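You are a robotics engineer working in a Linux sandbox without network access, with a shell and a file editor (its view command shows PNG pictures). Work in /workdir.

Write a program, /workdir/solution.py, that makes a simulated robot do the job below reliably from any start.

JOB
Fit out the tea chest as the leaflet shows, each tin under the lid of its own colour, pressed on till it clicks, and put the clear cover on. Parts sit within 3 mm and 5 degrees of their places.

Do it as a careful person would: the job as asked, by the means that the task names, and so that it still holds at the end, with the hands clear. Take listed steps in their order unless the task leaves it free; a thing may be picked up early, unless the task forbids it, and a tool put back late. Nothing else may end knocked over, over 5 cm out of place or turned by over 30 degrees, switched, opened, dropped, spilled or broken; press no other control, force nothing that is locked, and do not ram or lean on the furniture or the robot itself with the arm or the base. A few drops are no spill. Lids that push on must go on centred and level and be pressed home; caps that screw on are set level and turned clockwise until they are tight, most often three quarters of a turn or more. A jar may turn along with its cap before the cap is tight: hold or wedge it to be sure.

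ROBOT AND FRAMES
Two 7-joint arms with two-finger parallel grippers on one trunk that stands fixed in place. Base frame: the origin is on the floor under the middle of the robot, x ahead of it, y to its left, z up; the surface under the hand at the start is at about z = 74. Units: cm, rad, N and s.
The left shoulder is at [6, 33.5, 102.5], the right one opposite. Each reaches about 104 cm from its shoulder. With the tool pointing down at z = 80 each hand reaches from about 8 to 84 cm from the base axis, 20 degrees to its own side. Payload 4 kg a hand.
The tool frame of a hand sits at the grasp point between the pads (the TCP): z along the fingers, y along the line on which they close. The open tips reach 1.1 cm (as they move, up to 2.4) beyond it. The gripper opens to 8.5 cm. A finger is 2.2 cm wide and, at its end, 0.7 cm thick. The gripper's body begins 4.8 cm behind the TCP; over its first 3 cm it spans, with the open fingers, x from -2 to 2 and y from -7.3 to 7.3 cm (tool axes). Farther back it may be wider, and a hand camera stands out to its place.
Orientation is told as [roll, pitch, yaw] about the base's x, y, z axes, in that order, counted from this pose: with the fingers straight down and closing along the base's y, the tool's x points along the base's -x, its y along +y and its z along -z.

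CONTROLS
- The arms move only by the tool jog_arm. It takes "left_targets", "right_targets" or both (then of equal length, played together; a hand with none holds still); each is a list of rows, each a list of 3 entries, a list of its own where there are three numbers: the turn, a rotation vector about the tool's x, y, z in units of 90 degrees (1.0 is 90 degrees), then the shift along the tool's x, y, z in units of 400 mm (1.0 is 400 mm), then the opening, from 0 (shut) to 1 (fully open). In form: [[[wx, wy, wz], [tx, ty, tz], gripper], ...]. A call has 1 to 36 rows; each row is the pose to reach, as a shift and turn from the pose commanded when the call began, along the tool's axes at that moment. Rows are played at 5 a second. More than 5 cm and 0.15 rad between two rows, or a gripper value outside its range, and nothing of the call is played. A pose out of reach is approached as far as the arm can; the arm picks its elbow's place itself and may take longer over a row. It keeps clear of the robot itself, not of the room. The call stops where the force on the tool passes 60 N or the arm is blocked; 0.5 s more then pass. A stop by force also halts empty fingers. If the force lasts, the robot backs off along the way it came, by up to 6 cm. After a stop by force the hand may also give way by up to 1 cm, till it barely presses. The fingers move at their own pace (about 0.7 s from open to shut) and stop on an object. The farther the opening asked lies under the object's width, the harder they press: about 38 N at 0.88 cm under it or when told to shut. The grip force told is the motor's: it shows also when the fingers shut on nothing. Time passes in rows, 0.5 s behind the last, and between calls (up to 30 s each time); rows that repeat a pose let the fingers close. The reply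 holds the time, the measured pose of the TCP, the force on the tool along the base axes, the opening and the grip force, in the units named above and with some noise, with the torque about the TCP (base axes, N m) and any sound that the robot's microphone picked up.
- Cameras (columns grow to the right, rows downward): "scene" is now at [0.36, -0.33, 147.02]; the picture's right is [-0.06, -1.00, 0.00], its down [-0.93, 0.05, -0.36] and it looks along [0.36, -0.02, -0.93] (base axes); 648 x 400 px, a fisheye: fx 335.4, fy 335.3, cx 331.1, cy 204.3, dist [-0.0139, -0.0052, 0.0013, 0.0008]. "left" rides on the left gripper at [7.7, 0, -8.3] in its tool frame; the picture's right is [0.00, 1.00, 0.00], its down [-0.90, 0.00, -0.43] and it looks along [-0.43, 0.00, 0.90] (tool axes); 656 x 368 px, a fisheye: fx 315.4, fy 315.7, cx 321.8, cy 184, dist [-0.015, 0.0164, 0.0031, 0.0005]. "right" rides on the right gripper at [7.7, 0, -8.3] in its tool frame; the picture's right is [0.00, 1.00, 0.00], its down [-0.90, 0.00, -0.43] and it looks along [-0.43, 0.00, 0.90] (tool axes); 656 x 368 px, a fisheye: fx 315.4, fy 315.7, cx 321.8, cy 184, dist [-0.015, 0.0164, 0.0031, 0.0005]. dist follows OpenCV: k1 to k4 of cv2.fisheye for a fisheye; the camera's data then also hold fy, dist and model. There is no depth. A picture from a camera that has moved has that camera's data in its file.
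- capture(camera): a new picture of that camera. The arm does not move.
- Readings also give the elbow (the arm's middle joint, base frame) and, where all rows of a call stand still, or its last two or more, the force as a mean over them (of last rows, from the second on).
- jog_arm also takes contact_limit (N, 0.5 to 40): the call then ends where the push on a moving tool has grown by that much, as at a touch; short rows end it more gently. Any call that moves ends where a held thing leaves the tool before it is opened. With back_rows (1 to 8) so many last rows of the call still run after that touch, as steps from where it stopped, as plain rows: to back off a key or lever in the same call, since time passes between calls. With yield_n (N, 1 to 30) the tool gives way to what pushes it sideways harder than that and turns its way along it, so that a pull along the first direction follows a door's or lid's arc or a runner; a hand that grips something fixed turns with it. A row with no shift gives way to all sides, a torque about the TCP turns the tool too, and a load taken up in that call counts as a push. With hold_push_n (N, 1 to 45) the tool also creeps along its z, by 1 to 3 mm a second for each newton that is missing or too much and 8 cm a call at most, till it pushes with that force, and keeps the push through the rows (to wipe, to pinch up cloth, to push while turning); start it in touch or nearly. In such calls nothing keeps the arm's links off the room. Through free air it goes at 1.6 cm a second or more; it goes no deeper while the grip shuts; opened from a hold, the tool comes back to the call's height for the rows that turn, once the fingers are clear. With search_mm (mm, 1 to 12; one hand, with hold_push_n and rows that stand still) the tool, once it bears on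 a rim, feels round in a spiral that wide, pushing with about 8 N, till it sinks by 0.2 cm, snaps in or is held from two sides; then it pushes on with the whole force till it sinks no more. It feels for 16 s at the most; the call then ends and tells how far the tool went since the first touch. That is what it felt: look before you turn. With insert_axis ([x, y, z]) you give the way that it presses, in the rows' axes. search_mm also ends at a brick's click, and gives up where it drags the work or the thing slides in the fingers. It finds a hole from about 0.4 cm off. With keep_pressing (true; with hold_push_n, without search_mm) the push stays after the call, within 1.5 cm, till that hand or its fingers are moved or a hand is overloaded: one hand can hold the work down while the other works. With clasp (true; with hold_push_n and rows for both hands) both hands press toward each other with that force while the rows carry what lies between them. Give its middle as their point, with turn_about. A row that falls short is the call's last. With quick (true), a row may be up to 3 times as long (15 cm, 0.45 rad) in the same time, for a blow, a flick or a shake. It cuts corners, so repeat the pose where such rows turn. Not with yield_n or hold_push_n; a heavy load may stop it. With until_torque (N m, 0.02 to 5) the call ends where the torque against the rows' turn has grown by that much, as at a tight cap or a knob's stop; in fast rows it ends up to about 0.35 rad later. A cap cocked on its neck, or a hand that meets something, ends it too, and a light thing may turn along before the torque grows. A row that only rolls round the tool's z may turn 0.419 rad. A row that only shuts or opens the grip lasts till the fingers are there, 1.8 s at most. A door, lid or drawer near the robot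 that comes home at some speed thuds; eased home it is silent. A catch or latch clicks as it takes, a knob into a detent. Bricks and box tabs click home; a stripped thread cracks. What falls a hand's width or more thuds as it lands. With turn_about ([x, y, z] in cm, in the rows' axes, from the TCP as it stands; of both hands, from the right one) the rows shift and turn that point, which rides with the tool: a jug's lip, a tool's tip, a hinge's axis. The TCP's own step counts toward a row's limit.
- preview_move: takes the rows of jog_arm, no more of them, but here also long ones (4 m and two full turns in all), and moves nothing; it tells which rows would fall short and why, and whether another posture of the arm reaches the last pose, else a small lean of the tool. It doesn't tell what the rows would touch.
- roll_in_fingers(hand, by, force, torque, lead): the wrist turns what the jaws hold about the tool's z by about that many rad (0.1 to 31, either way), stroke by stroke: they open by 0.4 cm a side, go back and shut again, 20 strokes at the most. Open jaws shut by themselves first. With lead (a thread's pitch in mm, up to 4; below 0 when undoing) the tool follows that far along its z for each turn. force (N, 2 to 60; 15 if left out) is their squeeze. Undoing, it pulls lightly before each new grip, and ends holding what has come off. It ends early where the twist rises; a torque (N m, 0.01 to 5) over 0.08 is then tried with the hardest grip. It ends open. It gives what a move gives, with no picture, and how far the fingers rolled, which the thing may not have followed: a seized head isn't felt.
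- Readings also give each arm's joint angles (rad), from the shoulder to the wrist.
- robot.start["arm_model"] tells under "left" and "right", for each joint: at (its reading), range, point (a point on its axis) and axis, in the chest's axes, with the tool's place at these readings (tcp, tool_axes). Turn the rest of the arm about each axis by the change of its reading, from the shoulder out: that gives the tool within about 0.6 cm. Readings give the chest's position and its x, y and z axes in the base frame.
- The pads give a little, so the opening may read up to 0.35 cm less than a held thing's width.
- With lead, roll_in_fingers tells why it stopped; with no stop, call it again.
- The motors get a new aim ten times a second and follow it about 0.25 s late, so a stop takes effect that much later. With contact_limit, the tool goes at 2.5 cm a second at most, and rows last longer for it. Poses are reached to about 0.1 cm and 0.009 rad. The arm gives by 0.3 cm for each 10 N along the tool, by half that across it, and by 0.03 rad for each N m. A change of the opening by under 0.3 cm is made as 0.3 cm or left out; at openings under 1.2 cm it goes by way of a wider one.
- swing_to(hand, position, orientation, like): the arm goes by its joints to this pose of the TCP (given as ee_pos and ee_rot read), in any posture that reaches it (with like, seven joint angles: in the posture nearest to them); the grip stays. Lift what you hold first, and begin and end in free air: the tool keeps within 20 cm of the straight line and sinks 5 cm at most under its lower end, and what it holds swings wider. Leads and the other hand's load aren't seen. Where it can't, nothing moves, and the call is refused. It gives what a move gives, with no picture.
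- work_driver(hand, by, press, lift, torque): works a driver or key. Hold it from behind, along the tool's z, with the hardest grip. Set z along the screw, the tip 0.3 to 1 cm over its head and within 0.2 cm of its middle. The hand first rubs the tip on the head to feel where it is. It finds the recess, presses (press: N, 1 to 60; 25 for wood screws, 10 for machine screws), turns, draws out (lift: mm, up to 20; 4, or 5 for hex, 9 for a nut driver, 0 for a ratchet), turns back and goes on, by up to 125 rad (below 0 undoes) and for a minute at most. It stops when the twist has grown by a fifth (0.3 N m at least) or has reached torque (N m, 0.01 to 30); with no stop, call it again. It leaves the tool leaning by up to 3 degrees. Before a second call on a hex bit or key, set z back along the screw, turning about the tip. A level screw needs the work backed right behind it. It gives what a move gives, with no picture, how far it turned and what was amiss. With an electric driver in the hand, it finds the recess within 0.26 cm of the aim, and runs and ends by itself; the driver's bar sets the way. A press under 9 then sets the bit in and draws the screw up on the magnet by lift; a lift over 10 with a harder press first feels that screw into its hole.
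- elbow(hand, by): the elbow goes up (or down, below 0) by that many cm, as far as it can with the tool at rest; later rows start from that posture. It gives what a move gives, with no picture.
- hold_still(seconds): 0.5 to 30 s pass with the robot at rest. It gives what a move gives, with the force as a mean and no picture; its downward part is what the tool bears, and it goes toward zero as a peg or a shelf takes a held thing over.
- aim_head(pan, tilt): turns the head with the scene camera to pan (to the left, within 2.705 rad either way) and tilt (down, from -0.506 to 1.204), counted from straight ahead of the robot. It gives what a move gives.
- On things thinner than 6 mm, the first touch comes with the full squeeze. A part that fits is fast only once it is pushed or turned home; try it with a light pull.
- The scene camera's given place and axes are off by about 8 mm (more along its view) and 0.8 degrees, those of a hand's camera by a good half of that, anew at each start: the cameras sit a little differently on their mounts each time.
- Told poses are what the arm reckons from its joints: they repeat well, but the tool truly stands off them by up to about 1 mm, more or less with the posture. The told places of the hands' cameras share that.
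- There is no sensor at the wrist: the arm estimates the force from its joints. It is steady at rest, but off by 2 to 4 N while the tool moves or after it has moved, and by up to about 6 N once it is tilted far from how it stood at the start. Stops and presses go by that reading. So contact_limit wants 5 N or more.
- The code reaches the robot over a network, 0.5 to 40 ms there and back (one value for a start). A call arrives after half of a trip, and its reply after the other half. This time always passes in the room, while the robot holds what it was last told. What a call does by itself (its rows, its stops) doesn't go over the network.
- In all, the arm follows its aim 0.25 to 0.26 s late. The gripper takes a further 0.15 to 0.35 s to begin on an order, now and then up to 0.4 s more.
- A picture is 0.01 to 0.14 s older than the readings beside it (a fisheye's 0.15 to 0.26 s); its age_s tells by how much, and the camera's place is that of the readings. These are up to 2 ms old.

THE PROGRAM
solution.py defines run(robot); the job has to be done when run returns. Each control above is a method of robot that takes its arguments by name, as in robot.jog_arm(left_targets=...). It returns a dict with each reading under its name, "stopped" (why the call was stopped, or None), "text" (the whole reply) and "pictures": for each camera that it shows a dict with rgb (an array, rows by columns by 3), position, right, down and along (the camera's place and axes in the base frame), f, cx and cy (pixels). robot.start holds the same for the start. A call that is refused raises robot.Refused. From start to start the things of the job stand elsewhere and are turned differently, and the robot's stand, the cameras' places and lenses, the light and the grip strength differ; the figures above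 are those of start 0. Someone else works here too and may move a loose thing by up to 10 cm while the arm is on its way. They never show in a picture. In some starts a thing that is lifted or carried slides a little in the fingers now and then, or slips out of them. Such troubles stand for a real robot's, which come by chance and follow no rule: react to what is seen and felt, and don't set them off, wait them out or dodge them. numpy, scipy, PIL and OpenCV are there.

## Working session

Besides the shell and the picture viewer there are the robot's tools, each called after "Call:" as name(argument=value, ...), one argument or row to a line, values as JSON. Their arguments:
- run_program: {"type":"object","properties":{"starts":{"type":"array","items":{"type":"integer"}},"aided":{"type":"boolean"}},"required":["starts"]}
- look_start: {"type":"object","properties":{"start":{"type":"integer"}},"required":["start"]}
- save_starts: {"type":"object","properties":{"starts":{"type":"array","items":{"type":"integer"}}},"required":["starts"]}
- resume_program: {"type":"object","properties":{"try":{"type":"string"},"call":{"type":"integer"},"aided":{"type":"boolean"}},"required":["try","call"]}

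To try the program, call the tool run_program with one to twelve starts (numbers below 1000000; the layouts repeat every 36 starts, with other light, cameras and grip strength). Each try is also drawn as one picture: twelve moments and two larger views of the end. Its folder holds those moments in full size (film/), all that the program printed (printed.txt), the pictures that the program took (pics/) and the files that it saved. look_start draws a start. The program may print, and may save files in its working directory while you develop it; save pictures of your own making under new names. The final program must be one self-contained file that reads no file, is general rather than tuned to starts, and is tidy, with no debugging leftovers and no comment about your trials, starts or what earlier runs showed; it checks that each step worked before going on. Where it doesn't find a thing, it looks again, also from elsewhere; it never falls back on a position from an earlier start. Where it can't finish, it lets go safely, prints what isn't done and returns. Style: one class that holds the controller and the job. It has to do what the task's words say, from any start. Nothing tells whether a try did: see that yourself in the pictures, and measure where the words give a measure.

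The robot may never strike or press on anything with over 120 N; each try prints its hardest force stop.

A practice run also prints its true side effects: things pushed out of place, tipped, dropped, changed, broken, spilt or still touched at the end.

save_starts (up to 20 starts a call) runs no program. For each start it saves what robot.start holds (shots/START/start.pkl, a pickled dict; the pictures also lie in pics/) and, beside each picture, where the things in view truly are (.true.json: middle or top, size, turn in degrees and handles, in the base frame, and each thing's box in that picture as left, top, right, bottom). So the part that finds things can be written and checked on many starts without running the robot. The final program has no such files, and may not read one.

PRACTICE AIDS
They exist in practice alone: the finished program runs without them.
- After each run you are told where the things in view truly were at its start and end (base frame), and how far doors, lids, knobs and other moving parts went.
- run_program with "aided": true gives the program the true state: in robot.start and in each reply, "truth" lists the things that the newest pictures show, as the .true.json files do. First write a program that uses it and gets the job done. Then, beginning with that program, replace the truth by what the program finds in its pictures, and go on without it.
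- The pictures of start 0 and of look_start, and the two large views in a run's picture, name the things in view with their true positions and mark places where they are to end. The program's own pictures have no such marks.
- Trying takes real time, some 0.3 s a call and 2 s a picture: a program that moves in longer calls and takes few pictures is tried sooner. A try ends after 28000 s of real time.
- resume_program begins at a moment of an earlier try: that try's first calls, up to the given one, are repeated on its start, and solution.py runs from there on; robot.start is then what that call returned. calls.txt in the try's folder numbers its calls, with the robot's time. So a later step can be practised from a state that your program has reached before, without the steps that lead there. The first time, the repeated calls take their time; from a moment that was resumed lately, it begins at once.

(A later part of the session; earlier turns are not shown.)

```bash
cd /workdir && sed -n 660,960p dev/job.py
```

```text
        """Measure the chest, and how the camera sits on the hand, from four sides."""
        self.take_over(hand)
        for _ in range(3):
            middle = self.apply(self.chest.pose, 3 * UP)
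            bearing = np.arctan2(middle[1] - 33.3 * SIDE[hand], middle[0] - 6)
            twists = [0.8, 2.35, 3.9, 5.45]
            views = []
            for twist in twists[::1 if self.twist(hand, self.tool(hand)) < PI else -1]:
                aside = self.apply(self.frame(*middle, bearing + twist), (0, 6 * np.sin(2 * twist), 0))
                self.travel(hand, self.viewpoint(hand, aside, bearing + twist, 23))
                views.append(self.look(hand))
            pose, score = self.search(views[-1], self.chest, middle)
            pose = self.fit_flat(views[-1], self.chest, pose, (12, 9, 6, 4, 3))[0]
            for reaches in ((16, 12, 8, 5), (4, 2.5, 2)):
                pose, share, shift = self.fit(views, self.chest, pose, (1, 1, 0, 0.1, 0, 0), reaches,
                                              mount_slack=0.5)
                for view in views:
                    view.pose = view.pose @ shift
            if share > 0.6:
                self.mount[hand] = inv(views[0].tool) @ views[0].pose
                self.chest.pose = max((pose, pose @ self.frame(yaw=PI)),
                                      key=lambda p: self.slot_contrast(views, p))
                return
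            self.overview([self.chest])
        raise RuntimeError("the chest could not be measured")

    def slot_contrast(self, views, pose):
        """How much darker than the rim beside them the slots are, with the chest at this pose."""
        slots = [(x, s * 6.4, RIM, 1, 0, 0) for x in SLOTS for s in (-1, 1)] + [(-12.0, 0, RIM, 0, 1, 0)]
        slots = np.array(slots)
        points = self.apply(pose, slots[:, None, :3] + np.array([[-0.8], [0], [0.8]]) * slots[:, None, 3:])
        contrast = 0.0
        for view in views:
            pixels = self.project(view, points)
            seen = self.inside(view, pixels, 3).all(1)
            seen &= ~self.hidden(view.pose[:3, 3], points[:, 1], view.fingers)
            light = np.log(self.sample(view.rgb, pixels).mean(2).clip(5))[seen]
            contrast += (np.minimum(light[:, 0], light[:, 2]) - light[:, 1]).sum()
        return contrast

    def locate(self, view, part):
        """Measure a part that lies about where it was last seen; gives whether it was found."""
        if part.kind in HALF_LENGTH:
            pose, score = self.search(view, self.rack, self.rack.pose[:3, 3])
            if score < 0.5:
                return False
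            self.note(self.rack, pose)
            pose = part.pose
        else:
            pose, score = self.search(view, part, part.pose[:3, 3])
            if score < 0.5:
                return False
        part.pose, share = self.fit_flat(view, part, pose)
        return share > 0.5

    # ---------------------------------------------------------------- planning a grasp

    def grasps(self, part):
        """Ways to hold a part: cost, width, and the tool's pose in the part's frame."""
        kind, width = part.kind, WIDTH[part.kind]
        spots = {"short": [(0, 1.9, 0), (0, 1.9, PI)], "long": [(-1.95, 1.9, 0), (4.65, 1.9, PI)],
                 "tin": [(0, 4.2, 0)], "lid": [(0, 0.25, 0)],
                 "scoop": [(-3.8, 0.7, 0), (-3.8, 0.7, PI)], "cover": [(0, 4.7, 0), (0, 4.7, PI)]}[kind]
        for x, z, yaw in spots:
            for lean in (0, 0.1, -0.1, 0.2, -0.2, 0.3, -0.3, 0.4, 0.5):
                lift = 0 if kind in HALF_LENGTH else 1.1 * abs(np.sin(lean))
                pose = self.frame(x, 0, z + lift, yaw, lean) @ self.frame(z=self.tip(width)) @ TOOL_DOWN
                yield 4 * abs(lean), width, pose

    def homes(self, part):
        """The poses that a part may have in the chest."""
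        if part.kind == "scoop":
            return [self.chest.pose @ part.home @ self.frame(5, pitch=SCOOP_TILT) @ self.frame(-5)]
        turns = {"short": (0, PI), "cover": (0, PI), "long": (0,)}.get(part.kind, PI / 4 + np.arange(4) * PI / 2)
        return [self.chest.pose @ part.home @ self.frame(yaw=turn) for turn in turns]

    def reach_cost(self, hand, pose, lift):
        return 5 * max(self.strain(hand, pose), self.strain(hand, self.raised(pose, lift)))

    def plan(self, part):
        """The best hand and grasp for taking the part from where it is to where it belongs."""
        is_round = part.kind in ("tin", "lid")
        turns = np.arange(24) * PI / 12 if is_round else [0]
        tilts = (0, 0.03, -0.03, 0.06, -0.06, 0.09, -0.09) if part.kind in HALF_LENGTH else [0]
        scenery = self.scenery(part)
        options = []
        for cost, width, grasp in self.grasps(part):
            opening = width + OPENING[part.kind] - WIDTH[part.kind]
            points = np.r_[self.hand_points(opening), self.hand_points(width)]
            tips = self.apply(grasp, self.tip(width) * UP)
            picks = [part.pose @ self.frame(*tips, turn, 0, tilt) @ self.frame(*-tips) @ grasp
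                     for turn in turns for tilt in tilts]
            room = self.clearance(np.array([self.apply(p, points) for p in picks]), scenery).min(1)
            extras = 6 * np.maximum(0, 1.2 - room) + 30 * np.abs(np.tile(tilts, len(turns)))
            for hand in SIDE:
                places = [home @ grasp for home in self.homes(part)]
                costs = [self.reach_cost(hand, p, 5) for p in places]
                twists = np.array([self.twist(hand, p) for p in places])
                now = self.twist(hand, self.tool(hand))
                for pick, extra in zip(picks, extras):
                    twist = self.twist(hand, pick)
                    total = (cost + extra + self.reach_cost(hand, pick, 4) + 0.1 * abs(twist - now)
                             + 0.01 * norm(self.to_wrist(hand, pick))
                             + min(costs + 0.15 * np.abs(twists - twist) + 0.15 * np.abs(twists - PI)))
                    options.append(SimpleNamespace(cost=total, hand=hand, pick=pick, grasp=grasp,
                                                   width=width, opening=opening))
        return min(options, key=lambda option: option.cost)

    # ---------------------------------------------------------------- picking up

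    def holds(self, hand):
        part = self.held[hand]
        return part is not None and abs(self.state[hand + "_width"] - part.width + 0.05) < 0.4

    def lookout(self, hand, pick):
        """A pose a little over this one from which the camera sees a thing there from the side."""
        pose = self.raised(pick, 6.5)
        away = self.frame(yaw=self.figures(pick @ TOOL_DOWN)[3])[:3, 0]
        offset = (pick[:3, :3] @ CAMERA_PLACE) @ away
        return self.within_reach(hand, self.frame(*away * min(0, -7 - offset)) @ pose)

    def pick(self, part):
        """Look at the part from just above, take it and lift it; gives the hand, or None."""
        plan = self.plan(part)
        for _ in range(5):
            hand = plan.hand
            self.take_over(hand)
            self.opening[hand] = 8.5
            self.travel(hand, self.lookout(hand, plan.pick))
            expected = part.pose
            if not self.locate(self.look(hand), part):
                if self.overview([self.rack if part.kind in HALF_LENGTH else part]):
                    return None
                plan = self.plan(part)
                continue
            plan = self.plan(part)
            if plan.hand == hand and norm((part.pose - expected)[:3, 3]) < 3.5:
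                break
        else:
            return None
        self.opening[hand] = plan.opening
        height = SOLIDS[part.kind][-1 if part.kind == "tin" else 0][6] + part.pose[2, 3]
        above = self.raised(plan.pick, height + 1.2 - self.lowest(hand, plan.pick))
        if abs(self.twist(hand, above) - self.twist(hand, self.tool(hand))) > 0.5:
            self.travel(hand, above)
        else:
            self.move(hand, above, rest=2)
        if not self.move(hand, plan.pick, step=0.5, contact_limit=10):
            self.move(hand, self.raised(self.tool(hand), 3))
            return None
        self.set_opening(hand, max(0, plan.width - 1.0))
        part.grip = inv(self.tool(hand)) @ part.pose
        nominal = inv(plan.grasp)
        nominal[[0, 2], 3] = part.grip[[0, 2], 3]
        part.grip, part.width = nominal, plan.width
        self.held[hand] = part
        if self.holds(hand):
            self.move(hand, self.within_reach(hand, self.raised(self.tool(hand), 2.0)), step=0.7)
        if not self.holds(hand):
            self.release(hand)
            return None
        part.pose = None
        return hand

    def release(self, hand, by=1.0):
        """Open the fingers a little and draw them up and away."""
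        part, self.held[hand] = self.held[hand], None
        self.set_opening(hand, max(self.state[hand + "_width"], part.width) + by)
        self.move(hand, self.within_reach(hand, self.raised(self.tool(hand), 3.5)), step=1.2)

    # ---------------------------------------------------------------- putting in place

    def measure_grip(self, view, part):
        """Find how the part sits in the fingers; gives whether it was seen there."""
        pivot = inv(part.grip) @ self.frame(z=self.tip(part.width) - 0.5)
        spin = 0 if part.kind in ("tin", "lid") else 0.01
        pose, share, _ = self.fit([view], part, view.tool @ part.grip, (0.2, 0.1, 0.1, spin, 0.01, 0.003),
                                  (10, 6, 4, 3), pivot)
        if share > 0.5:
            part.grip = inv(view.tool) @ pose
        part.pose = view.tool @ part.grip
        return share > 0.5

    def measure_chest(self, view):
        pose, share = self.fit_flat(view, self.chest, self.chest.pose, (6, 4, 3, 2))
        if share > 0.5:
            self.note(self.chest, pose)
        return share > 0.5

    def place(self, hand, part):
        """Carry the part to the chest, line it up by sight and put it in; gives whether it is home."""
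        now = self.twist(hand, self.tool(hand))
        home = min(self.homes(part), key=lambda h: self.reach_cost(hand, h @ inv(part.grip), 5)
                   + 0.15 * abs(self.twist(hand, h @ inv(part.grip)) - now)
                   + 0.15 * abs(self.twist(hand, h @ inv(part.grip)) - PI))
        home = inv(self.chest.pose) @ home
        depth = {"lid": 1.1, "cover": 3.5, "tin": 3.45}.get(part.kind, RIM - FLOOR)
        for _ in range(3):
            hover = self.raised(self.chest.pose @ home @ inv(part.grip), depth + 2.5)
            if part.kind == "lid":
                hover = self.raised(hover, 1.0) @ self.frame(x=-3.0)
            part.pose = None
            self.travel(hand, self.within_reach(hand, hover))
            if not self.holds(hand):
                return False
            view = self.look(hand)
            self.measure_grip(view, part)
            self.measure_chest(view)
            target = self.chest.pose @ home
            if part.kind == "lid":
                tin = self.tins[part.colour]
                pose, share = self.fit_flat(view, tin, tin.pose)
                if share > 0.5:
                    tin.pose = pose
                target[:2, 3] = tin.pose[:2, 3]
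            goal = target @ inv(part.grip)
            self.move(hand, self.raised(goal, depth + 0.5), step=1.2, rest=2)
            self.move(hand, self.raised(goal, -0.4), step=0.4, contact_limit=8)
            short = self.tool(hand)[2, 3] - goal[2, 3]
            if part.kind == "lid" and short < 0.9:
                self.jog(hand, [self.tool(hand)] * 8, hold_push_n=28)
                short = self.tool(hand)[2, 3] - goal[2, 3]
            if not self.holds(hand):
                return False
            if short < 0.25:
                part.pose = target
                self.release(hand, 0.5 if part.kind == "scoop" else 1.0)
                return True
            self.move(hand, self.raised(goal, depth + 1), step=0.7)
        return False

    # ---------------------------------------------------------------- the job

    def install(self, part):
        for _ in range(3):
            hand = self.pick(part)
            if hand is None:
                continue
            if self.place(hand, part):
                part.done = True
                return
            break
        raise RuntimeError(f"the {part.name} could not be put in its place")

    def take_stock(self):
        missing = self.overview([self.chest, self.rack, self.leaflet, *self.parts[4:]])
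        if missing:
            raise RuntimeError("not found: " + ", ".join(t.name for t in missing))
        for hand in ("right", "left"):
            self.calibrate(hand)

    def run(self):
        try:
            self.take_stock()
            for part in self.parts:
                if not part.done:
                    self.install(part)
        except (RuntimeError, self.robot.Refused) as trouble:
            print("Stopped:", trouble)
        for hand in SIDE:
            self.park(hand)
        left = [part.name for part in self.parts if not part.done]
        print("Not done: " + ", ".join(left) if left else "The tea chest is fitted out.")


def run(robot):
    TeaChestJob(robot).run()
```

```bash
cd /workdir && cat dev/hook.py dev/mk.py dev/x1.py dev/off.py dev/grid.py; ls runs
```

```text
# ======================= DEBUG HOOK (dev only) =======================
import pickle, sys, time, base64, traceback
np.set_printoptions(precision=2, suppress=True, linewidth=200)
RESUME = None
ONLY = None
KEEP = ("mount", "held", "opening", "aim", "chest", "rack", "leaflet", "dividers", "tins", "lids", "scoop", "cover", "parts")


class Tap:
    def __init__(s, robot):
        s._r = robot; s.n = 0; s.start = robot.start; s.Refused = robot.Refused; s.truth = robot.start.get("truth"); s.t = 0

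    def __getattr__(s, name):
        f = getattr(s._r, name)
        def call(**kw):
            s.n += 1
            r = f(**kw)
            if r.get("truth"): s.truth = r["truth"]
            s.t = r.get("time_s", s.t)
            if name not in ("capture", "preview_move"):
                hand = s.hand = "left" if "left_targets" in kw else "right" if "right_targets" in kw else kw.get("hand", s.__dict__.get("hand"))
                extra = {k: v for k, v in kw.items() if not k.endswith("_targets")}
                odd = [l for l in r["text"].split("\n") if not l.startswith(("time_s", "left_", "right_", "chest ", "head pan", "left joints allow", "right joints allow"))]
                who = [fr.name for fr in traceback.extract_stack() if fr.name not in ("call", "run", "jog", "<module>")][-2:]
                line = f"  [{s.n}] t{s.t:.0f} {'>'.join(who)} {name if name != 'jog_arm' else len(kw[hand + '_targets'])} {extra or ''}"
                if hand:
                    line += f" {hand[0].upper()} {np.array(r[hand + '_ee_pos'])} {np.round(r[hand + '_ee_rot'], 3).tolist()} F{r[hand + '_wrist_force']} w{r[hand + '_width']} g{r[hand + '_finger_force']}"
                print(line + ("  !! " + " | ".join(odd).split("; the commanded")[0].replace("the force on the tool changed by as much as was asked", "touch") + "".join(" | " + o for o in odd[1:] if o.startswith("heard")) if odd else ""))
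            return r
        return call


def fig(J, p):
    f = J.figures(p)
    return f"({f[0]:.2f} {f[1]:.2f} {f[2]:.2f} | {np.degrees(f[3]):.1f} {np.degrees(f[4]):.1f} {np.degrees(f[5]):.1f})"


class Debug(TeaChestJob):
    def __init__(self, robot):
        super().__init__(Tap(robot))
        self.log = []
        if RESUME:
            d = pickle.loads(base64.b64decode(RESUME))
            self.robot.n = d["n"]
            self.__dict__.update(d["job"])
            if "left_ee_pos" not in self.state:
                self.state = d["state"]
            self.resumed = True

    def snapshot(self, tag, **more):
        job = {k: v for k, v in self.__dict__.items() if k not in ("robot", "state", "log", "resumed")}
        state = {k: v for k, v in self.state.items() if k not in ("pictures", "arm_model")}
        self.log.append(pickle.dumps(dict(n=self.robot.n, tag=tag, job=job, state=state, truth=self.robot.truth, **more)))

    def look(self, camera):
        v = super().look(camera)
        who = [fr.name for fr in traceback.extract_stack() if fr.name not in ("run", "look", "<module>")][-1]
        print(f"  [{self.robot.n}] look {camera} ({who})")
        self.snapshot("look", camera=camera, who=who, lens={k: x for k, x in v.lens.items() if k != "rgb"})
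        return v

    def true_of(self, th):
        n = {"chest": "tea chest", "scoop": "tea scoop", "cover": "clear chest cover", "tin": f"{th.colour} tea tin", "lid": f"{th.colour} tin lid", "long": "long divider", "short": "short divider"}.get(th.kind)
        return [t for t in self.robot.truth or [] if t["name"] == n]

    def versus(self, th, pose):
        c = self.true_of(th)
        if not c: return ""
        h = max(s[6] for s in SOLIDS[th.kind])
        mid = self.apply(pose, (0, 0, h / 2))
        t = min(c, key=lambda t: norm(mid - t["centre"]))
        dy = (np.degrees(self.figures(pose)[3]) - t["yaw"] - (90 if th.kind == "scoop" else 0) + 90) % 180 - 90
        return f" err{mid - t['centre']}" + ("" if th.colour else f" {dy:.1f}deg") + (f" truetilt {t['tilt']}" if t.get("tilt") else "")

    def search(self, view, thing, *a, **k):
        r = super().search(view, thing, *a, **k)
        print(f"    search {thing.name} {r[1]:.2f} {fig(self, r[0])}{self.versus(thing, r[0])}")
        return r

    def fit(self, views, thing, *a, **k):
        r = super().fit(views, thing, *a, **k)
        self.last_fit = None
        print(f"    fit {thing.name} {r[1]:.2f} {fig(self, r[0])}{self.versus(thing, r[0])}" + (f" shift {fig(self, r[2])}" if len(views) > 1 else ""))
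        return r

    def plan(self, part, *a, **k):
        r = super().plan(part, *a, **k)
        print(f"    plan {part.name} {r.hand} cost {r.cost:.1f} pick {fig(self, r.pick @ TOOL_DOWN)}")
        return r

    def install(self, part):
        print(f"=== {part.name} (call {self.robot.n})")
        self.snapshot("install", part=part.name)
        if ONLY and not any(o in part.name for o in ONLY): return
        return super().install(part)

    def take_stock(self):
        if not RESUME: super().take_stock()


def run(robot):
    import io
    out, sys.stdout = sys.stdout, io.StringIO()
    job = Debug(robot)
    t0 = time.process_time()
    try:
        job.run()
    except Exception:
        traceback.print_exc(file=sys.stdout)
    print("calls", job.robot.n, "cpu", round(time.process_time() - t0), "robot time", job.robot.t)
    pickle.dump(job.log, open("log.pkl", "wb"))
    text, sys.stdout = sys.stdout.getvalue(), out
    open("log.txt", "w").write(text)
    print("\n".join(l for l in text.split("\n") if l and not l.startswith((" ", "==="))) [-500:])
#!/usr/bin/env python3
# mk.py clean | dbg [only=a,b] [resume=RUN:CALL]
import sys,pickle,base64
src=open('/workdir/dev/job.py').read()
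if sys.argv[1]!='clean':
    hook=open('/workdir/dev/hook.py').read()
    for a in sys.argv[2:]:
        k,v=a.split('=')
        if k=='only': hook=hook.replace('ONLY = None',f'ONLY = {v.split(",")!r}')
        if k=='resume':
            run,n=v.split(':')
            L=[b for b in pickle.load(open(f'/workdir/runs/{run}/log.pkl','rb')) if (d:=pickle.loads(b))['tag']=='install' and d['n']==int(n)]
            hook=hook.replace('RESUME = None',f'RESUME = {base64.b64encode(L[0]).decode()!r}')
        if k=='extra': hook+=open(v).read()
    src+=hook
open('/workdir/solution.py','w').write(src)
compile(src,'solution.py','exec'); print('ok',len(src.split('\n')))

class Debug(Debug):
    def place(self, hand, part):
        now = self.twist(hand, self.tool(hand))
        home = min(self.homes(part), key=lambda h: self.reach_cost(hand, h @ inv(part.grip), 5)
                   + 0.15 * abs(self.twist(hand, h @ inv(part.grip)) - now)
                   + 0.15 * abs(self.twist(hand, h @ inv(part.grip)) - PI))
        home = inv(self.chest.pose) @ home
        depth = {"lid": 1.1, "cover": 3.5, "tin": 3.45}.get(part.kind, RIM - FLOOR)
        hover = self.raised(self.chest.pose @ home @ inv(part.grip), depth + 2.5)
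        if part.kind == "lid":
            hover = self.raised(hover, 1.0) @ self.frame(x=-3.0)
        part.pose = None
        self.travel(hand, self.within_reach(hand, hover))
        view = self.look(hand)
        self.measure_grip(view, part)
        self.measure_chest(view)
        target = self.chest.pose @ home
        if part.kind == "lid":
            tin = self.tins[part.colour]
            pose, share = self.fit_flat(view, tin, tin.pose)
            tin.pose = pose
            target[:2, 3] = tin.pose[:2, 3]
        goal = target @ inv(part.grip)
        print("    goal", fig(self, goal @ TOOL_DOWN))
        self.move(hand, self.raised(goal, depth + 0.5), step=1.2)
        self.settle(hand, self.raised(goal, depth + 0.5))
        if part.kind == "lid":
            self.move(hand, self.raised(goal, -0.1), step=0.4, contact_limit=8)
            self.jog(hand, [self.tool(hand)] * 8, hold_push_n=28)
            self.robot.hold_still(seconds=0.5, ) 
            self.jog(hand, [self.tool(hand)] * 3)
            goal = self.chest.pose @ home @ inv(part.grip)
            print("    goal", fig(self, goal @ TOOL_DOWN))
            self.move(hand, self.raised(self.tool(hand), 0.3))
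            self.move(hand, self.raised(self.tool(hand), 0.3))
            self.settle(hand, self.raised(goal, 0.2), contact_limit=8)
            self.move(hand, goal, contact_limit=8)
        elif part.kind == "scoop":
            self.move(hand, self.raised(goal, 0.5), step=0.4, contact_limit=6)
            self.settle(hand, self.raised(goal, 0.5))
            self.move(hand, self.raised(goal, -0.03), step=0.4, contact_limit=6)
            self.look(hand)
        else:
            self.move(hand, self.raised(goal, 1.9), step=0.4, contact_limit=6)
            self.settle(hand, self.raised(goal, 1.9))
            self.look(hand)
            self.move(hand, self.raised(goal, -0.2), step=0.4, contact_limit=8)
        self.release(hand, 0.4 if part.kind == "scoop" else 1.0)
        self.move(hand, self.raised(self.tool(hand), 3), rest=2)
        view = self.look(hand)
        self.measure_chest(view)
        part.pose = self.fit_flat(view, part, self.chest.pose @ part.home)[0]
        print("RESULT", part.name, fig(self, inv(self.chest.pose) @ part.pose))
        return True
import sys,pickle,json,glob,time; sys.path.insert(0,'/workdir/dev')
import numpy as np, cv2
from types import SimpleNamespace as NS
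import job; from job import *
np.set_printoptions(precision=2,suppress=True,linewidth=170)
def start(i): return TeaChestJob(NS(start=pickle.load(open(f'/workdir/shots/{i}/start.pkl','rb'))))
def draw(J,view,kind,pose,im=None,s=2,col=None):
    if im is None: im=cv2.resize((255*(view.rgb[:,:,::-1]/255.)**0.75).astype(np.uint8),None,fx=s,fy=s,interpolation=cv2.INTER_CUBIC)
    if kind is None: return im
    e=J.outline(kind,J.apply(inv(pose),view.pose[:3,3]))
    for u,k in zip(J.project(view,J.apply(pose,e[:,:3])),e[:,9]):
        cv2.circle(im,tuple(int(round(x*16)) for x in (u+0.5)*s-0.5),12,col or [(255,0,255),(255,255,0),(0,255,255),(0,0,255)][int(k)],-1,cv2.LINE_AA,4)
    return im
import os
def logs(run):
    """snapshots of a run; looks get .view and .J"""
    d=f'/workdir/runs/{run}'; L=[pickle.loads(b) for b in pickle.load(open(d+'/log.pkl','rb'))]
    files=[f for f in sorted(glob.glob(d+'/pics/*.png')) if not os.path.basename(f).startswith('000')]
    looks=[l for l in L if l['tag']=='look']
    for l,f in zip(looks[::-1],files[::-1]): l['file']=f
    return L
def revive(l,cls=None):
    J=TeaChestJob.__new__(cls or TeaChestJob); J.__dict__.update(pickle.loads(pickle.dumps(l['job']))); J.state=l['state']; J.truth=l['truth']
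    if 'file' not in l: return J
    return J,J.view_of(l['camera'],dict(l['lens'],rgb=cv2.imread(l['file'])[:,:,::-1]))
def at(run,n): return revive([l for l in logs(run) if l['tag']=='look' and l['n']==n][0])
#!/usr/bin/env python3
# grid.py out.png cols scale files...
import sys,cv2,numpy as np,os
out,cols,sc=sys.argv[1],int(sys.argv[2]),float(sys.argv[3]); ims=[]
for f in sys.argv[4:]:
    im=cv2.imread(f); im=(255*(im/255.)**0.8).astype(np.uint8); im=cv2.resize(im,None,fx=sc,fy=sc,interpolation=cv2.INTER_AREA if sc<1 else cv2.INTER_CUBIC)
    cv2.putText(im,os.path.basename(f)[:-4],(5,18),0,0.55,(0,255,255),1); ims.append(im)
H=max(i.shape[0] for i in ims); W=max(i.shape[1] for i in ims)
ims=[np.pad(i,((0,H-i.shape[0]),(0,W-i.shape[1]),(0,0))) for i in ims]
while len(ims)%cols: ims.append(ims[0]*0)
cv2.imwrite(out,np.vstack([np.hstack(ims[i:i+cols]) for i in range(0,len(ims),cols)]))
002_start1
003_start0
004_start0
005_start0
005_start1
006_start0
007_start0
008_start1
008_start10
008_start11
008_start2
008_start3
008_start4
008_start5
008_start6
008_start7
008_start8
008_start9
009_start0
010_start0
```

```bash
cd /workdir && ls runs/010_start0 runs/009_start0 runs/009_start0/film && cut -c1-220 runs/010_start0/log.txt | head -120
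```

```text
runs/009_start0:
calls.txt
film
film.png
log.pkl
log.txt
pics
printed.txt
solution.py

runs/009_start0/film:
00_0s.png
01_21s.png
02_44s.png
03_69s.png
04_96s.png
05_126s.png
06_154s.png
07_195s.png
08_242s.png
09_306s.png
10_358s.png
11_442s.png

runs/010_start0:
calls.txt
film
film.png
log.pkl
log.txt
pics
printed.txt
solution.py
=== purple lid (call 212)
    plan purple lid right cost 0.5 pick (51.48 -19.88 76.26 | -141.9 0.0 0.0)
  [213] t384 pick>travel 12  R [ 51.43 -19.88  82.88] [0.0, -0.001, -2.475] F[0.6, 1.2, 1.3] w8.52 g0.0
  [214] look right (pick)
    search purple lid 0.99 (52.28 -20.44 74.00 | 45.3 0.0 0.0)
    fit purple lid 0.96 (52.22 -20.73 74.00 | 45.3 0.0 0.0)
    fit purple lid 1.00 (52.22 -20.73 74.00 | 45.3 0.0 0.0)
    plan purple lid right cost 0.6 pick (52.22 -20.73 76.26 | -149.7 0.0 0.0)
  [215] t386 pick>move 5  R [ 52.2  -20.7   78.88] [-0.004, -0.005, -2.614] F[0.2, 1.9, -0.3] w7.12 g0.1
  [216] t388 pick>move 6 {'contact_limit': 10} R [ 52.24 -20.73  76.22] [0.002, 0.0, -2.615] F[0.5, 1.7, -0.9] w7.12 g0.0
  [217] t389 pick>set_opening 2  R [ 52.24 -20.73  76.22] [0.002, 0.0, -2.615] F[0.4, 1.7, -0.9] w5.52 g34.8
  [218] t390 pick>move 3  R [ 52.21 -20.75  78.28] [0.002, 0.002, -2.615] F[0.9, 2.6, -0.6] w5.52 g35.4
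  [219] t393 place>travel 12  R [46.63 -5.74 85.58] [0.003, -0.002, -2.159] F[-0.8, 1.2, -1.8] w5.52 g35.0
  [220] look right (place)
    fit purple lid 0.70 (46.61 -5.81 83.35 | -123.7 -0.0 0.2)
    fit chest 0.97 (50.64 1.49 74.00 | -78.6 0.0 0.0) err[ 0.04 -0.11  0.  ] 0.4deg
    fit chest 0.97 (50.64 1.49 74.00 | -78.6 0.0 0.0) err[ 0.04 -0.11  0.  ] 0.4deg
    fit purple tin 0.88 (48.20 -3.07 74.75 | 146.4 0.0 0.0) err[ 0.   -0.07  0.05]
    fit purple tin 0.78 (48.20 -3.06 74.75 | 146.4 0.0 0.0) err[ 0.   -0.06  0.05]
    goal (48.23 -3.00 81.08 | -123.6 -0.1 0.0)
  [221] t395 place>move 4  R [48.2  -2.99 82.68] [0.003, -0.002, -2.15] F[0.6, 0.8, -0.8] w5.52 g35.8
  [222] t395 settle>move 1  R [48.2 -3.  82.7] [-0.005, -0.007, -2.16] F[0.3, 0.5, -0.9] w5.52 g34.6
  [223] t396 settle>move 1  R [48.31 -2.99 82.73] [0.002, -0.002, -2.159] F[-0.4, -0.2, -0.8] w5.52 g35.0
  [224] t397 settle>move 1  R [48.2  -3.   82.64] [-0.002, 0.007, -2.159] F[-0.5, 0.6, -0.4] w5.52 g35.4
  [225] t398 place>move 5 {'contact_limit': 8} R [48.25 -2.97 81.25] [0.004, 0.0, -2.15] F[-2.0, 0.0, 4.2] w5.52 g34.9
  [226] t400 install>place 8 {'hold_push_n': 28} R [48.33 -2.88 81.1 ] [0.005, 0.005, -2.151] F[-7.0, -4.2, 27.4] w5.52 g34.8  !! heard: snap
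  [227] t402 install>place hold_still {'seconds': 0.5} R [48.36 -2.85 81.1 ] [0.005, 0.007, -2.15] F[-6.5, -3.8, 26.9] w5.52 g35.3
  [228] t403 install>place 3  R [48.39 -2.83 81.1 ] [0.005, 0.007, -2.15] F[-5.8, -3.1, 26.4] w5.52 g35.3
    goal (48.31 -3.16 81.08 | -123.6 -0.1 0.0)
  [229] t403 place>move 1  R [48.4  -2.83 81.1 ] [0.005, 0.01, -2.151] F[-3.2, -0.6, 20.4] w5.52 g35.3
  [230] t404 place>move 1  R [48.4  -2.83 81.11] [0.005, 0.01, -2.151] F[-1.7, 0.4, 15.3] w5.52 g35.5
  [231] t405 settle>move 1 {'contact_limit': 8} R [48.4  -2.85 81.11] [0.003, 0.004, -2.155] F[0.2, 4.4, 11.5] w5.52 g35.1
  [232] t405 settle>move 1 {'contact_limit': 8} R [48.25 -3.26 81.08] [0.002, -0.007, -2.164] F[-0.4, 3.9, 8.4] w5.52 g35.2
  [233] t406 settle>move 1 {'contact_limit': 8} R [48.24 -3.3  81.08] [-0.002, -0.005, -2.154] F[-1.4, 2.7, 6.0] w5.52 g35.8
  [234] t407 place>move 1 {'contact_limit': 8} R [48.24 -3.29 81.08] [0.0, -0.007, -2.154] F[-1.6, 1.3, 6.3] w5.52 g35.8
  [235] t409 release>set_opening 2  R [48.24 -3.29 81.09] [0.002, -0.007, -2.154] F[-1.1, 1.1, -0.4] w6.52 g0.1
  [236] t410 release>move 3  R [48.24 -3.31 84.22] [-0.007, -0.01, -2.154] F[-0.9, 0.2, -0.7] w6.52 g0.1
  [237] t411 place>move 4  R [48.19 -3.38 87.24] [-0.007, -0.012, -2.154] F[0.1, 0.2, -0.7] w6.52 g0.1
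  [238] look right (place)
    fit chest 0.95 (50.61 1.51 74.00 | -78.6 0.0 0.0) err[ 0.01 -0.09  0.  ] 0.4deg
    fit chest 0.96 (50.61 1.51 74.00 | -78.6 0.0 0.0) err[ 0.01 -0.09  0.  ] 0.4deg
    fit purple lid 0.76 (48.16 -3.41 78.85 | -78.6 0.0 0.0)
    fit purple lid 0.94 (48.17 -3.41 78.85 | -78.6 0.0 0.0)
RESULT purple lid (4.35 -3.37 4.85 | 0.0 0.0 0.0)
=== scoop (call 238)
    plan scoop left cost 1.1 pick (67.61 11.38 77.15 | 100.1 0.0 0.0)
  [239] t415 park>travel 17  R [ 31.77 -46.84  98.01] [0.0, 0.0, 3.135] F[-0.8, -0.8, -0.5] w6.52 g0.0
  [240] t419 pick>travel 19  L [67.62 11.38 83.66] [0.002, -0.002, 1.747] F[-0.4, 0.3, 0.6] w8.52 g0.0
  [241] look left (pick)
    search scoop 0.92 (69.80 7.12 74.00 | -68.7 0.0 0.0) err[0.   0.32 0.  ] 2.3deg
    fit scoop 0.89 (69.72 6.80 74.00 | -70.9 0.0 0.0) err[-0.08 -0.    0.  ] 0.1deg
    fit scoop 0.88 (69.72 6.81 74.00 | -70.9 0.0 0.0) err[-0.08  0.01  0.  ] 0.1deg
    plan scoop left cost 1.1 pick (68.47 10.40 77.15 | 109.1 0.0 0.0)
  [242] t421 pick>move 5  L [68.48 10.42 79.16] [0.0, -0.002, 1.901] F[-0.6, -0.6, 0.1] w3.44 g0.0
  [243] t423 pick>move 5 {'contact_limit': 10} L [68.48 10.39 77.19] [0.0, -0.002, 1.909] F[-0.6, -0.9, 1.0] w3.44 g0.0
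  [244] t424 pick>set_opening 2  L [68.47 10.39 77.19] [-0.007, 0.002, 1.909] F[-1.7, -0.5, 0.6] w1.2 g32.3
  [245] t426 pick>move 3  L [68.45 10.4  79.2 ] [-0.007, 0.0, 1.909] F[-0.9, -0.3, -0.8] w1.2 g31.5
  [246] t430 place>travel 21  L [50.18 -8.9  86.41] [0.007, -0.295, -2.944] F[0.4, -0.4, 0.0] w1.2 g32.1
  [247] look left (place)
    fit scoop 0.84 (52.92 -8.41 82.35 | 11.0 16.4 -0.5) err[ 0.02 -0.04  0.1 ] 0.0deg truetilt 17
    fit chest 0.96 (50.63 1.55 74.00 | -78.7 0.0 0.0) err[ 0.03 -0.05  0.  ] 0.3deg
    fit chest 0.96 (50.63 1.55 74.00 | -78.7 0.0 0.0) err[ 0.03 -0.05  0.  ] 0.3deg
    goal (50.10 -8.88 80.25 | -168.5 -17.1 -0.1)
  [248] t431 place>move 2  L [50.16 -8.89 84.19] [-0.002, -0.295, -2.942] F[-0.4, 0.0, 0.6] w1.2 g32.7
  [249] t432 settle>move 1  L [50.04 -8.9  84.21] [-0.004, -0.304, -2.934] F[-0.1, -0.5, -0.1] w1.2 g32.0
  [250] t433 settle>move 1  L [50.13 -8.89 84.2 ] [-0.002, -0.295, -2.943] F[-0.2, -1.5, 0.6] w1.2 g31.8
  [251] t435 place>move 9 {'contact_limit': 6} L [50.11 -8.87 80.74] [-0.002, -0.295, -2.943] F[-1.1, 0.9, -0.1] w1.2 g31.8
  [252] t436 place>move 2 {'contact_limit': 6} L [50.12 -8.91 80.31] [-0.004, -0.3, -2.932] F[-1.7, -0.4, 1.9] w1.2 g32.2
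  [253] look left (place)
  [254] t437 release>set_opening 2  L [50.12 -8.9  80.21] [-0.004, -0.3, -2.932] F[0.5, -0.6, 0.4] w1.6 g0.0
  [255] t438 release>move 3  L [50.09 -8.88 83.66] [-0.004, -0.298, -2.932] F[-0.3, 0.6, -1.2] w1.6 g0.0
  [256] t439 place>move 4  L [50.12 -8.81 86.76] [-0.004, -0.298, -2.932] F[-0.9, -0.2, 0.7] w1.6 g0.0
  [257] look left (place)
    fit chest 0.94 (50.58 1.54 74.00 | -78.8 0.0 0.0) err[-0.02 -0.06  0.  ] 0.2deg
    fit chest 0.96 (50.58 1.54 74.00 | -78.8 0.0 0.0) err[-0.02 -0.06  0.  ] 0.2deg
    fit scoop 0.73 (52.58 -8.41 74.75 | 11.5 0.0 0.0) err[-0.02 -0.01  0.05] -0.5deg
    fit scoop 0.71 (52.58 -8.41 74.75 | 11.7 0.0 0.0) err[-0.02 -0.01  0.05] -0.3deg
RESULT scoop (10.15 0.03 0.75 | 90.5 0.0 0.0)
=== cover (call 257)
    plan cover right cost 5.8 pick (78.30 -35.52 81.36 | -97.9 17.2 0.0)
  [258] t444 park>travel 21  L [32.29 47.07 97.78] [0.004, -0.003, 3.14] F[-0.8, -0.2, 0.6] w1.6 g0.1
  [259] t449 pick>travel 18  R [ 78.14 -33.37  87.93] [0.0, 0.295, -1.703] F[0.3, 0.0, -0.2] w8.52 g0.0
  [260] look right (pick)
    search cover 0.93 (79.56 -35.60 74.00 | 79.6 0.0 0.0) err[-0.14  0.2   0.  ] 1.6deg
    fit cover 1.00 (79.68 -35.79 74.00 | 78.0 0.0 0.0) err[-0.02  0.01  0.  ] -0.0deg
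    fit cover 1.00 (79.68 -35.79 74.00 | 78.0 0.0 0.0) err[-0.02  0.01  0.  ] -0.0deg
    plan cover right cost 8.1 pick (79.44 -36.94 81.38 | -102.0 28.6 0.0)
  [261] t451 pick>move 5  R [ 79.44 -36.91  83.79] [0.002, 0.503, -1.784] F[0.2, -0.2, 0.5] w3.8 g0.0
  [262] t452 pick>move 5 {'contact_limit': 10} R [ 79.42 -36.9   81.32] [0.0, 0.503, -1.784] F[-0.6, 0.7, -0.2] w3.8 g0.0
  [263] t454 pick>set_opening 2  R [ 79.4  -36.93  81.43] [0.002, 0.503, -1.782] F[-0.4, 0.4, 1.0] w1.4 g35.6
  [264] t455 pick>move 3  R [ 79.45 -36.87  83.28] [0.0, 0.501, -1.784] F[-0.1, -0.2, -3.2] w1.4 g35.4
  [265] t460 place>travel 21  R [50.67  0.18 90.27] [0.0, 0.504, -1.37] F[-0.6, 2.1, -4.5] w1.4 g35.0
  [266] look right (place)
    fit cover 1.00 (50.44 1.33 82.77 | 101.5 -0.4 0.0) err[ 0.04  0.02 -0.13] -0.5deg
    fit chest 0.89 (50.64 1.51 74.00 | -78.7 0.0 0.0) err[ 0.04 -0.09  0.  ] 0.3deg
    fit chest 0.90 (50.64 1.51 74.00 | -78.7 0.0 0.0) err[ 0.04 -0.09  0.  ] 0.3deg
    goal (50.86 0.40 84.23 | -78.7 28.5 0.0)
  [267] t461 place>move 2  R [50.88  0.42 88.2 ] [-0.003, 0.496, -1.372] F[-1.0, 0.9, -5.3] w1.4 g35.3
  [268] t463 place>move 6 {'contact_limit': 6} R [50.83  0.44 86.1 ] [-0.002, 0.494, -1.381] F[-1.4, 1.0, -3.9] w1.4 g34.8
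  [269] t463 settle>move 1  R [50.94  0.36 86.21] [0.0, 0.501, -1.37] F[-1.3, 0.6, -2.9] w1.4 g35.2
  [270] t464 settle>move 1  R [50.81  0.36 86.09] [0.0, 0.501, -1.37] F[-1.4, -0.1, -3.3] w1.4 g35.6
  [271] t465 settle>move 1  R [50.8   0.39 86.15] [0.009, 0.498, -1.375] F[-1.8, -0.6, -4.2] w1.4 g35.7
  [272] look right (place)
  [273] t466 place>move 6 {'contact_limit': 8} R [50.88  0.43 84.22] [-0.002, 0.497, -1.379] F[-1.1, 1.5, 0.8] w1.4 g35.5
  [274] t468 release>set_opening 2  R [50.89  0.41 84.23] [-0.002, 0.497, -1.377] F[-0.4, 0.7, -0.9] w2.36 g0.0
  [275] t469 release>move 3  R [50.89  0.43 87.56] [0.0, 0.495, -1.377] F[-1.3, 0.1, -2.3] w2.36 g0.1
  [276] t471 place>move 4  R [50.93  0.43 90.53] [-0.002, 0.497, -1.379] F[0.2, -0.1, -0.6] w2.36 g0.1
  [277] look right (place)
    fit chest 0.79 (50.60 1.50 74.00 | -78.8 0.0 0.0) err[-0.  -0.1  0. ] 0.2deg
    fit chest 0.80 (50.59 1.50 74.00 | -78.8 0.0 0.0) err[-0.01 -0.1   0.  ] 0.2deg
    fit cover 1.00 (50.65 1.55 76.72 | -78.9 0.0 0.0) err[-0.05 -0.05 -0.08] 0.1deg
    fit cover 1.00 (50.65 1.55 76.72 | -78.9 0.0 0.0) err[-0.05 -0.05 -0.08] 0.1deg
RESULT cover (-0.04 0.06 2.72 | -0.1 0.0 0.0)
  [278] t475 park>travel 20  R [ 32.17 -46.99  98.27] [0.002, 0.0, -3.136] F[0.8, 1.0, -1.1] w2.36 g0.0
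The tea chest is fitted out.
calls 278 cpu 3 robot time 475.2
```

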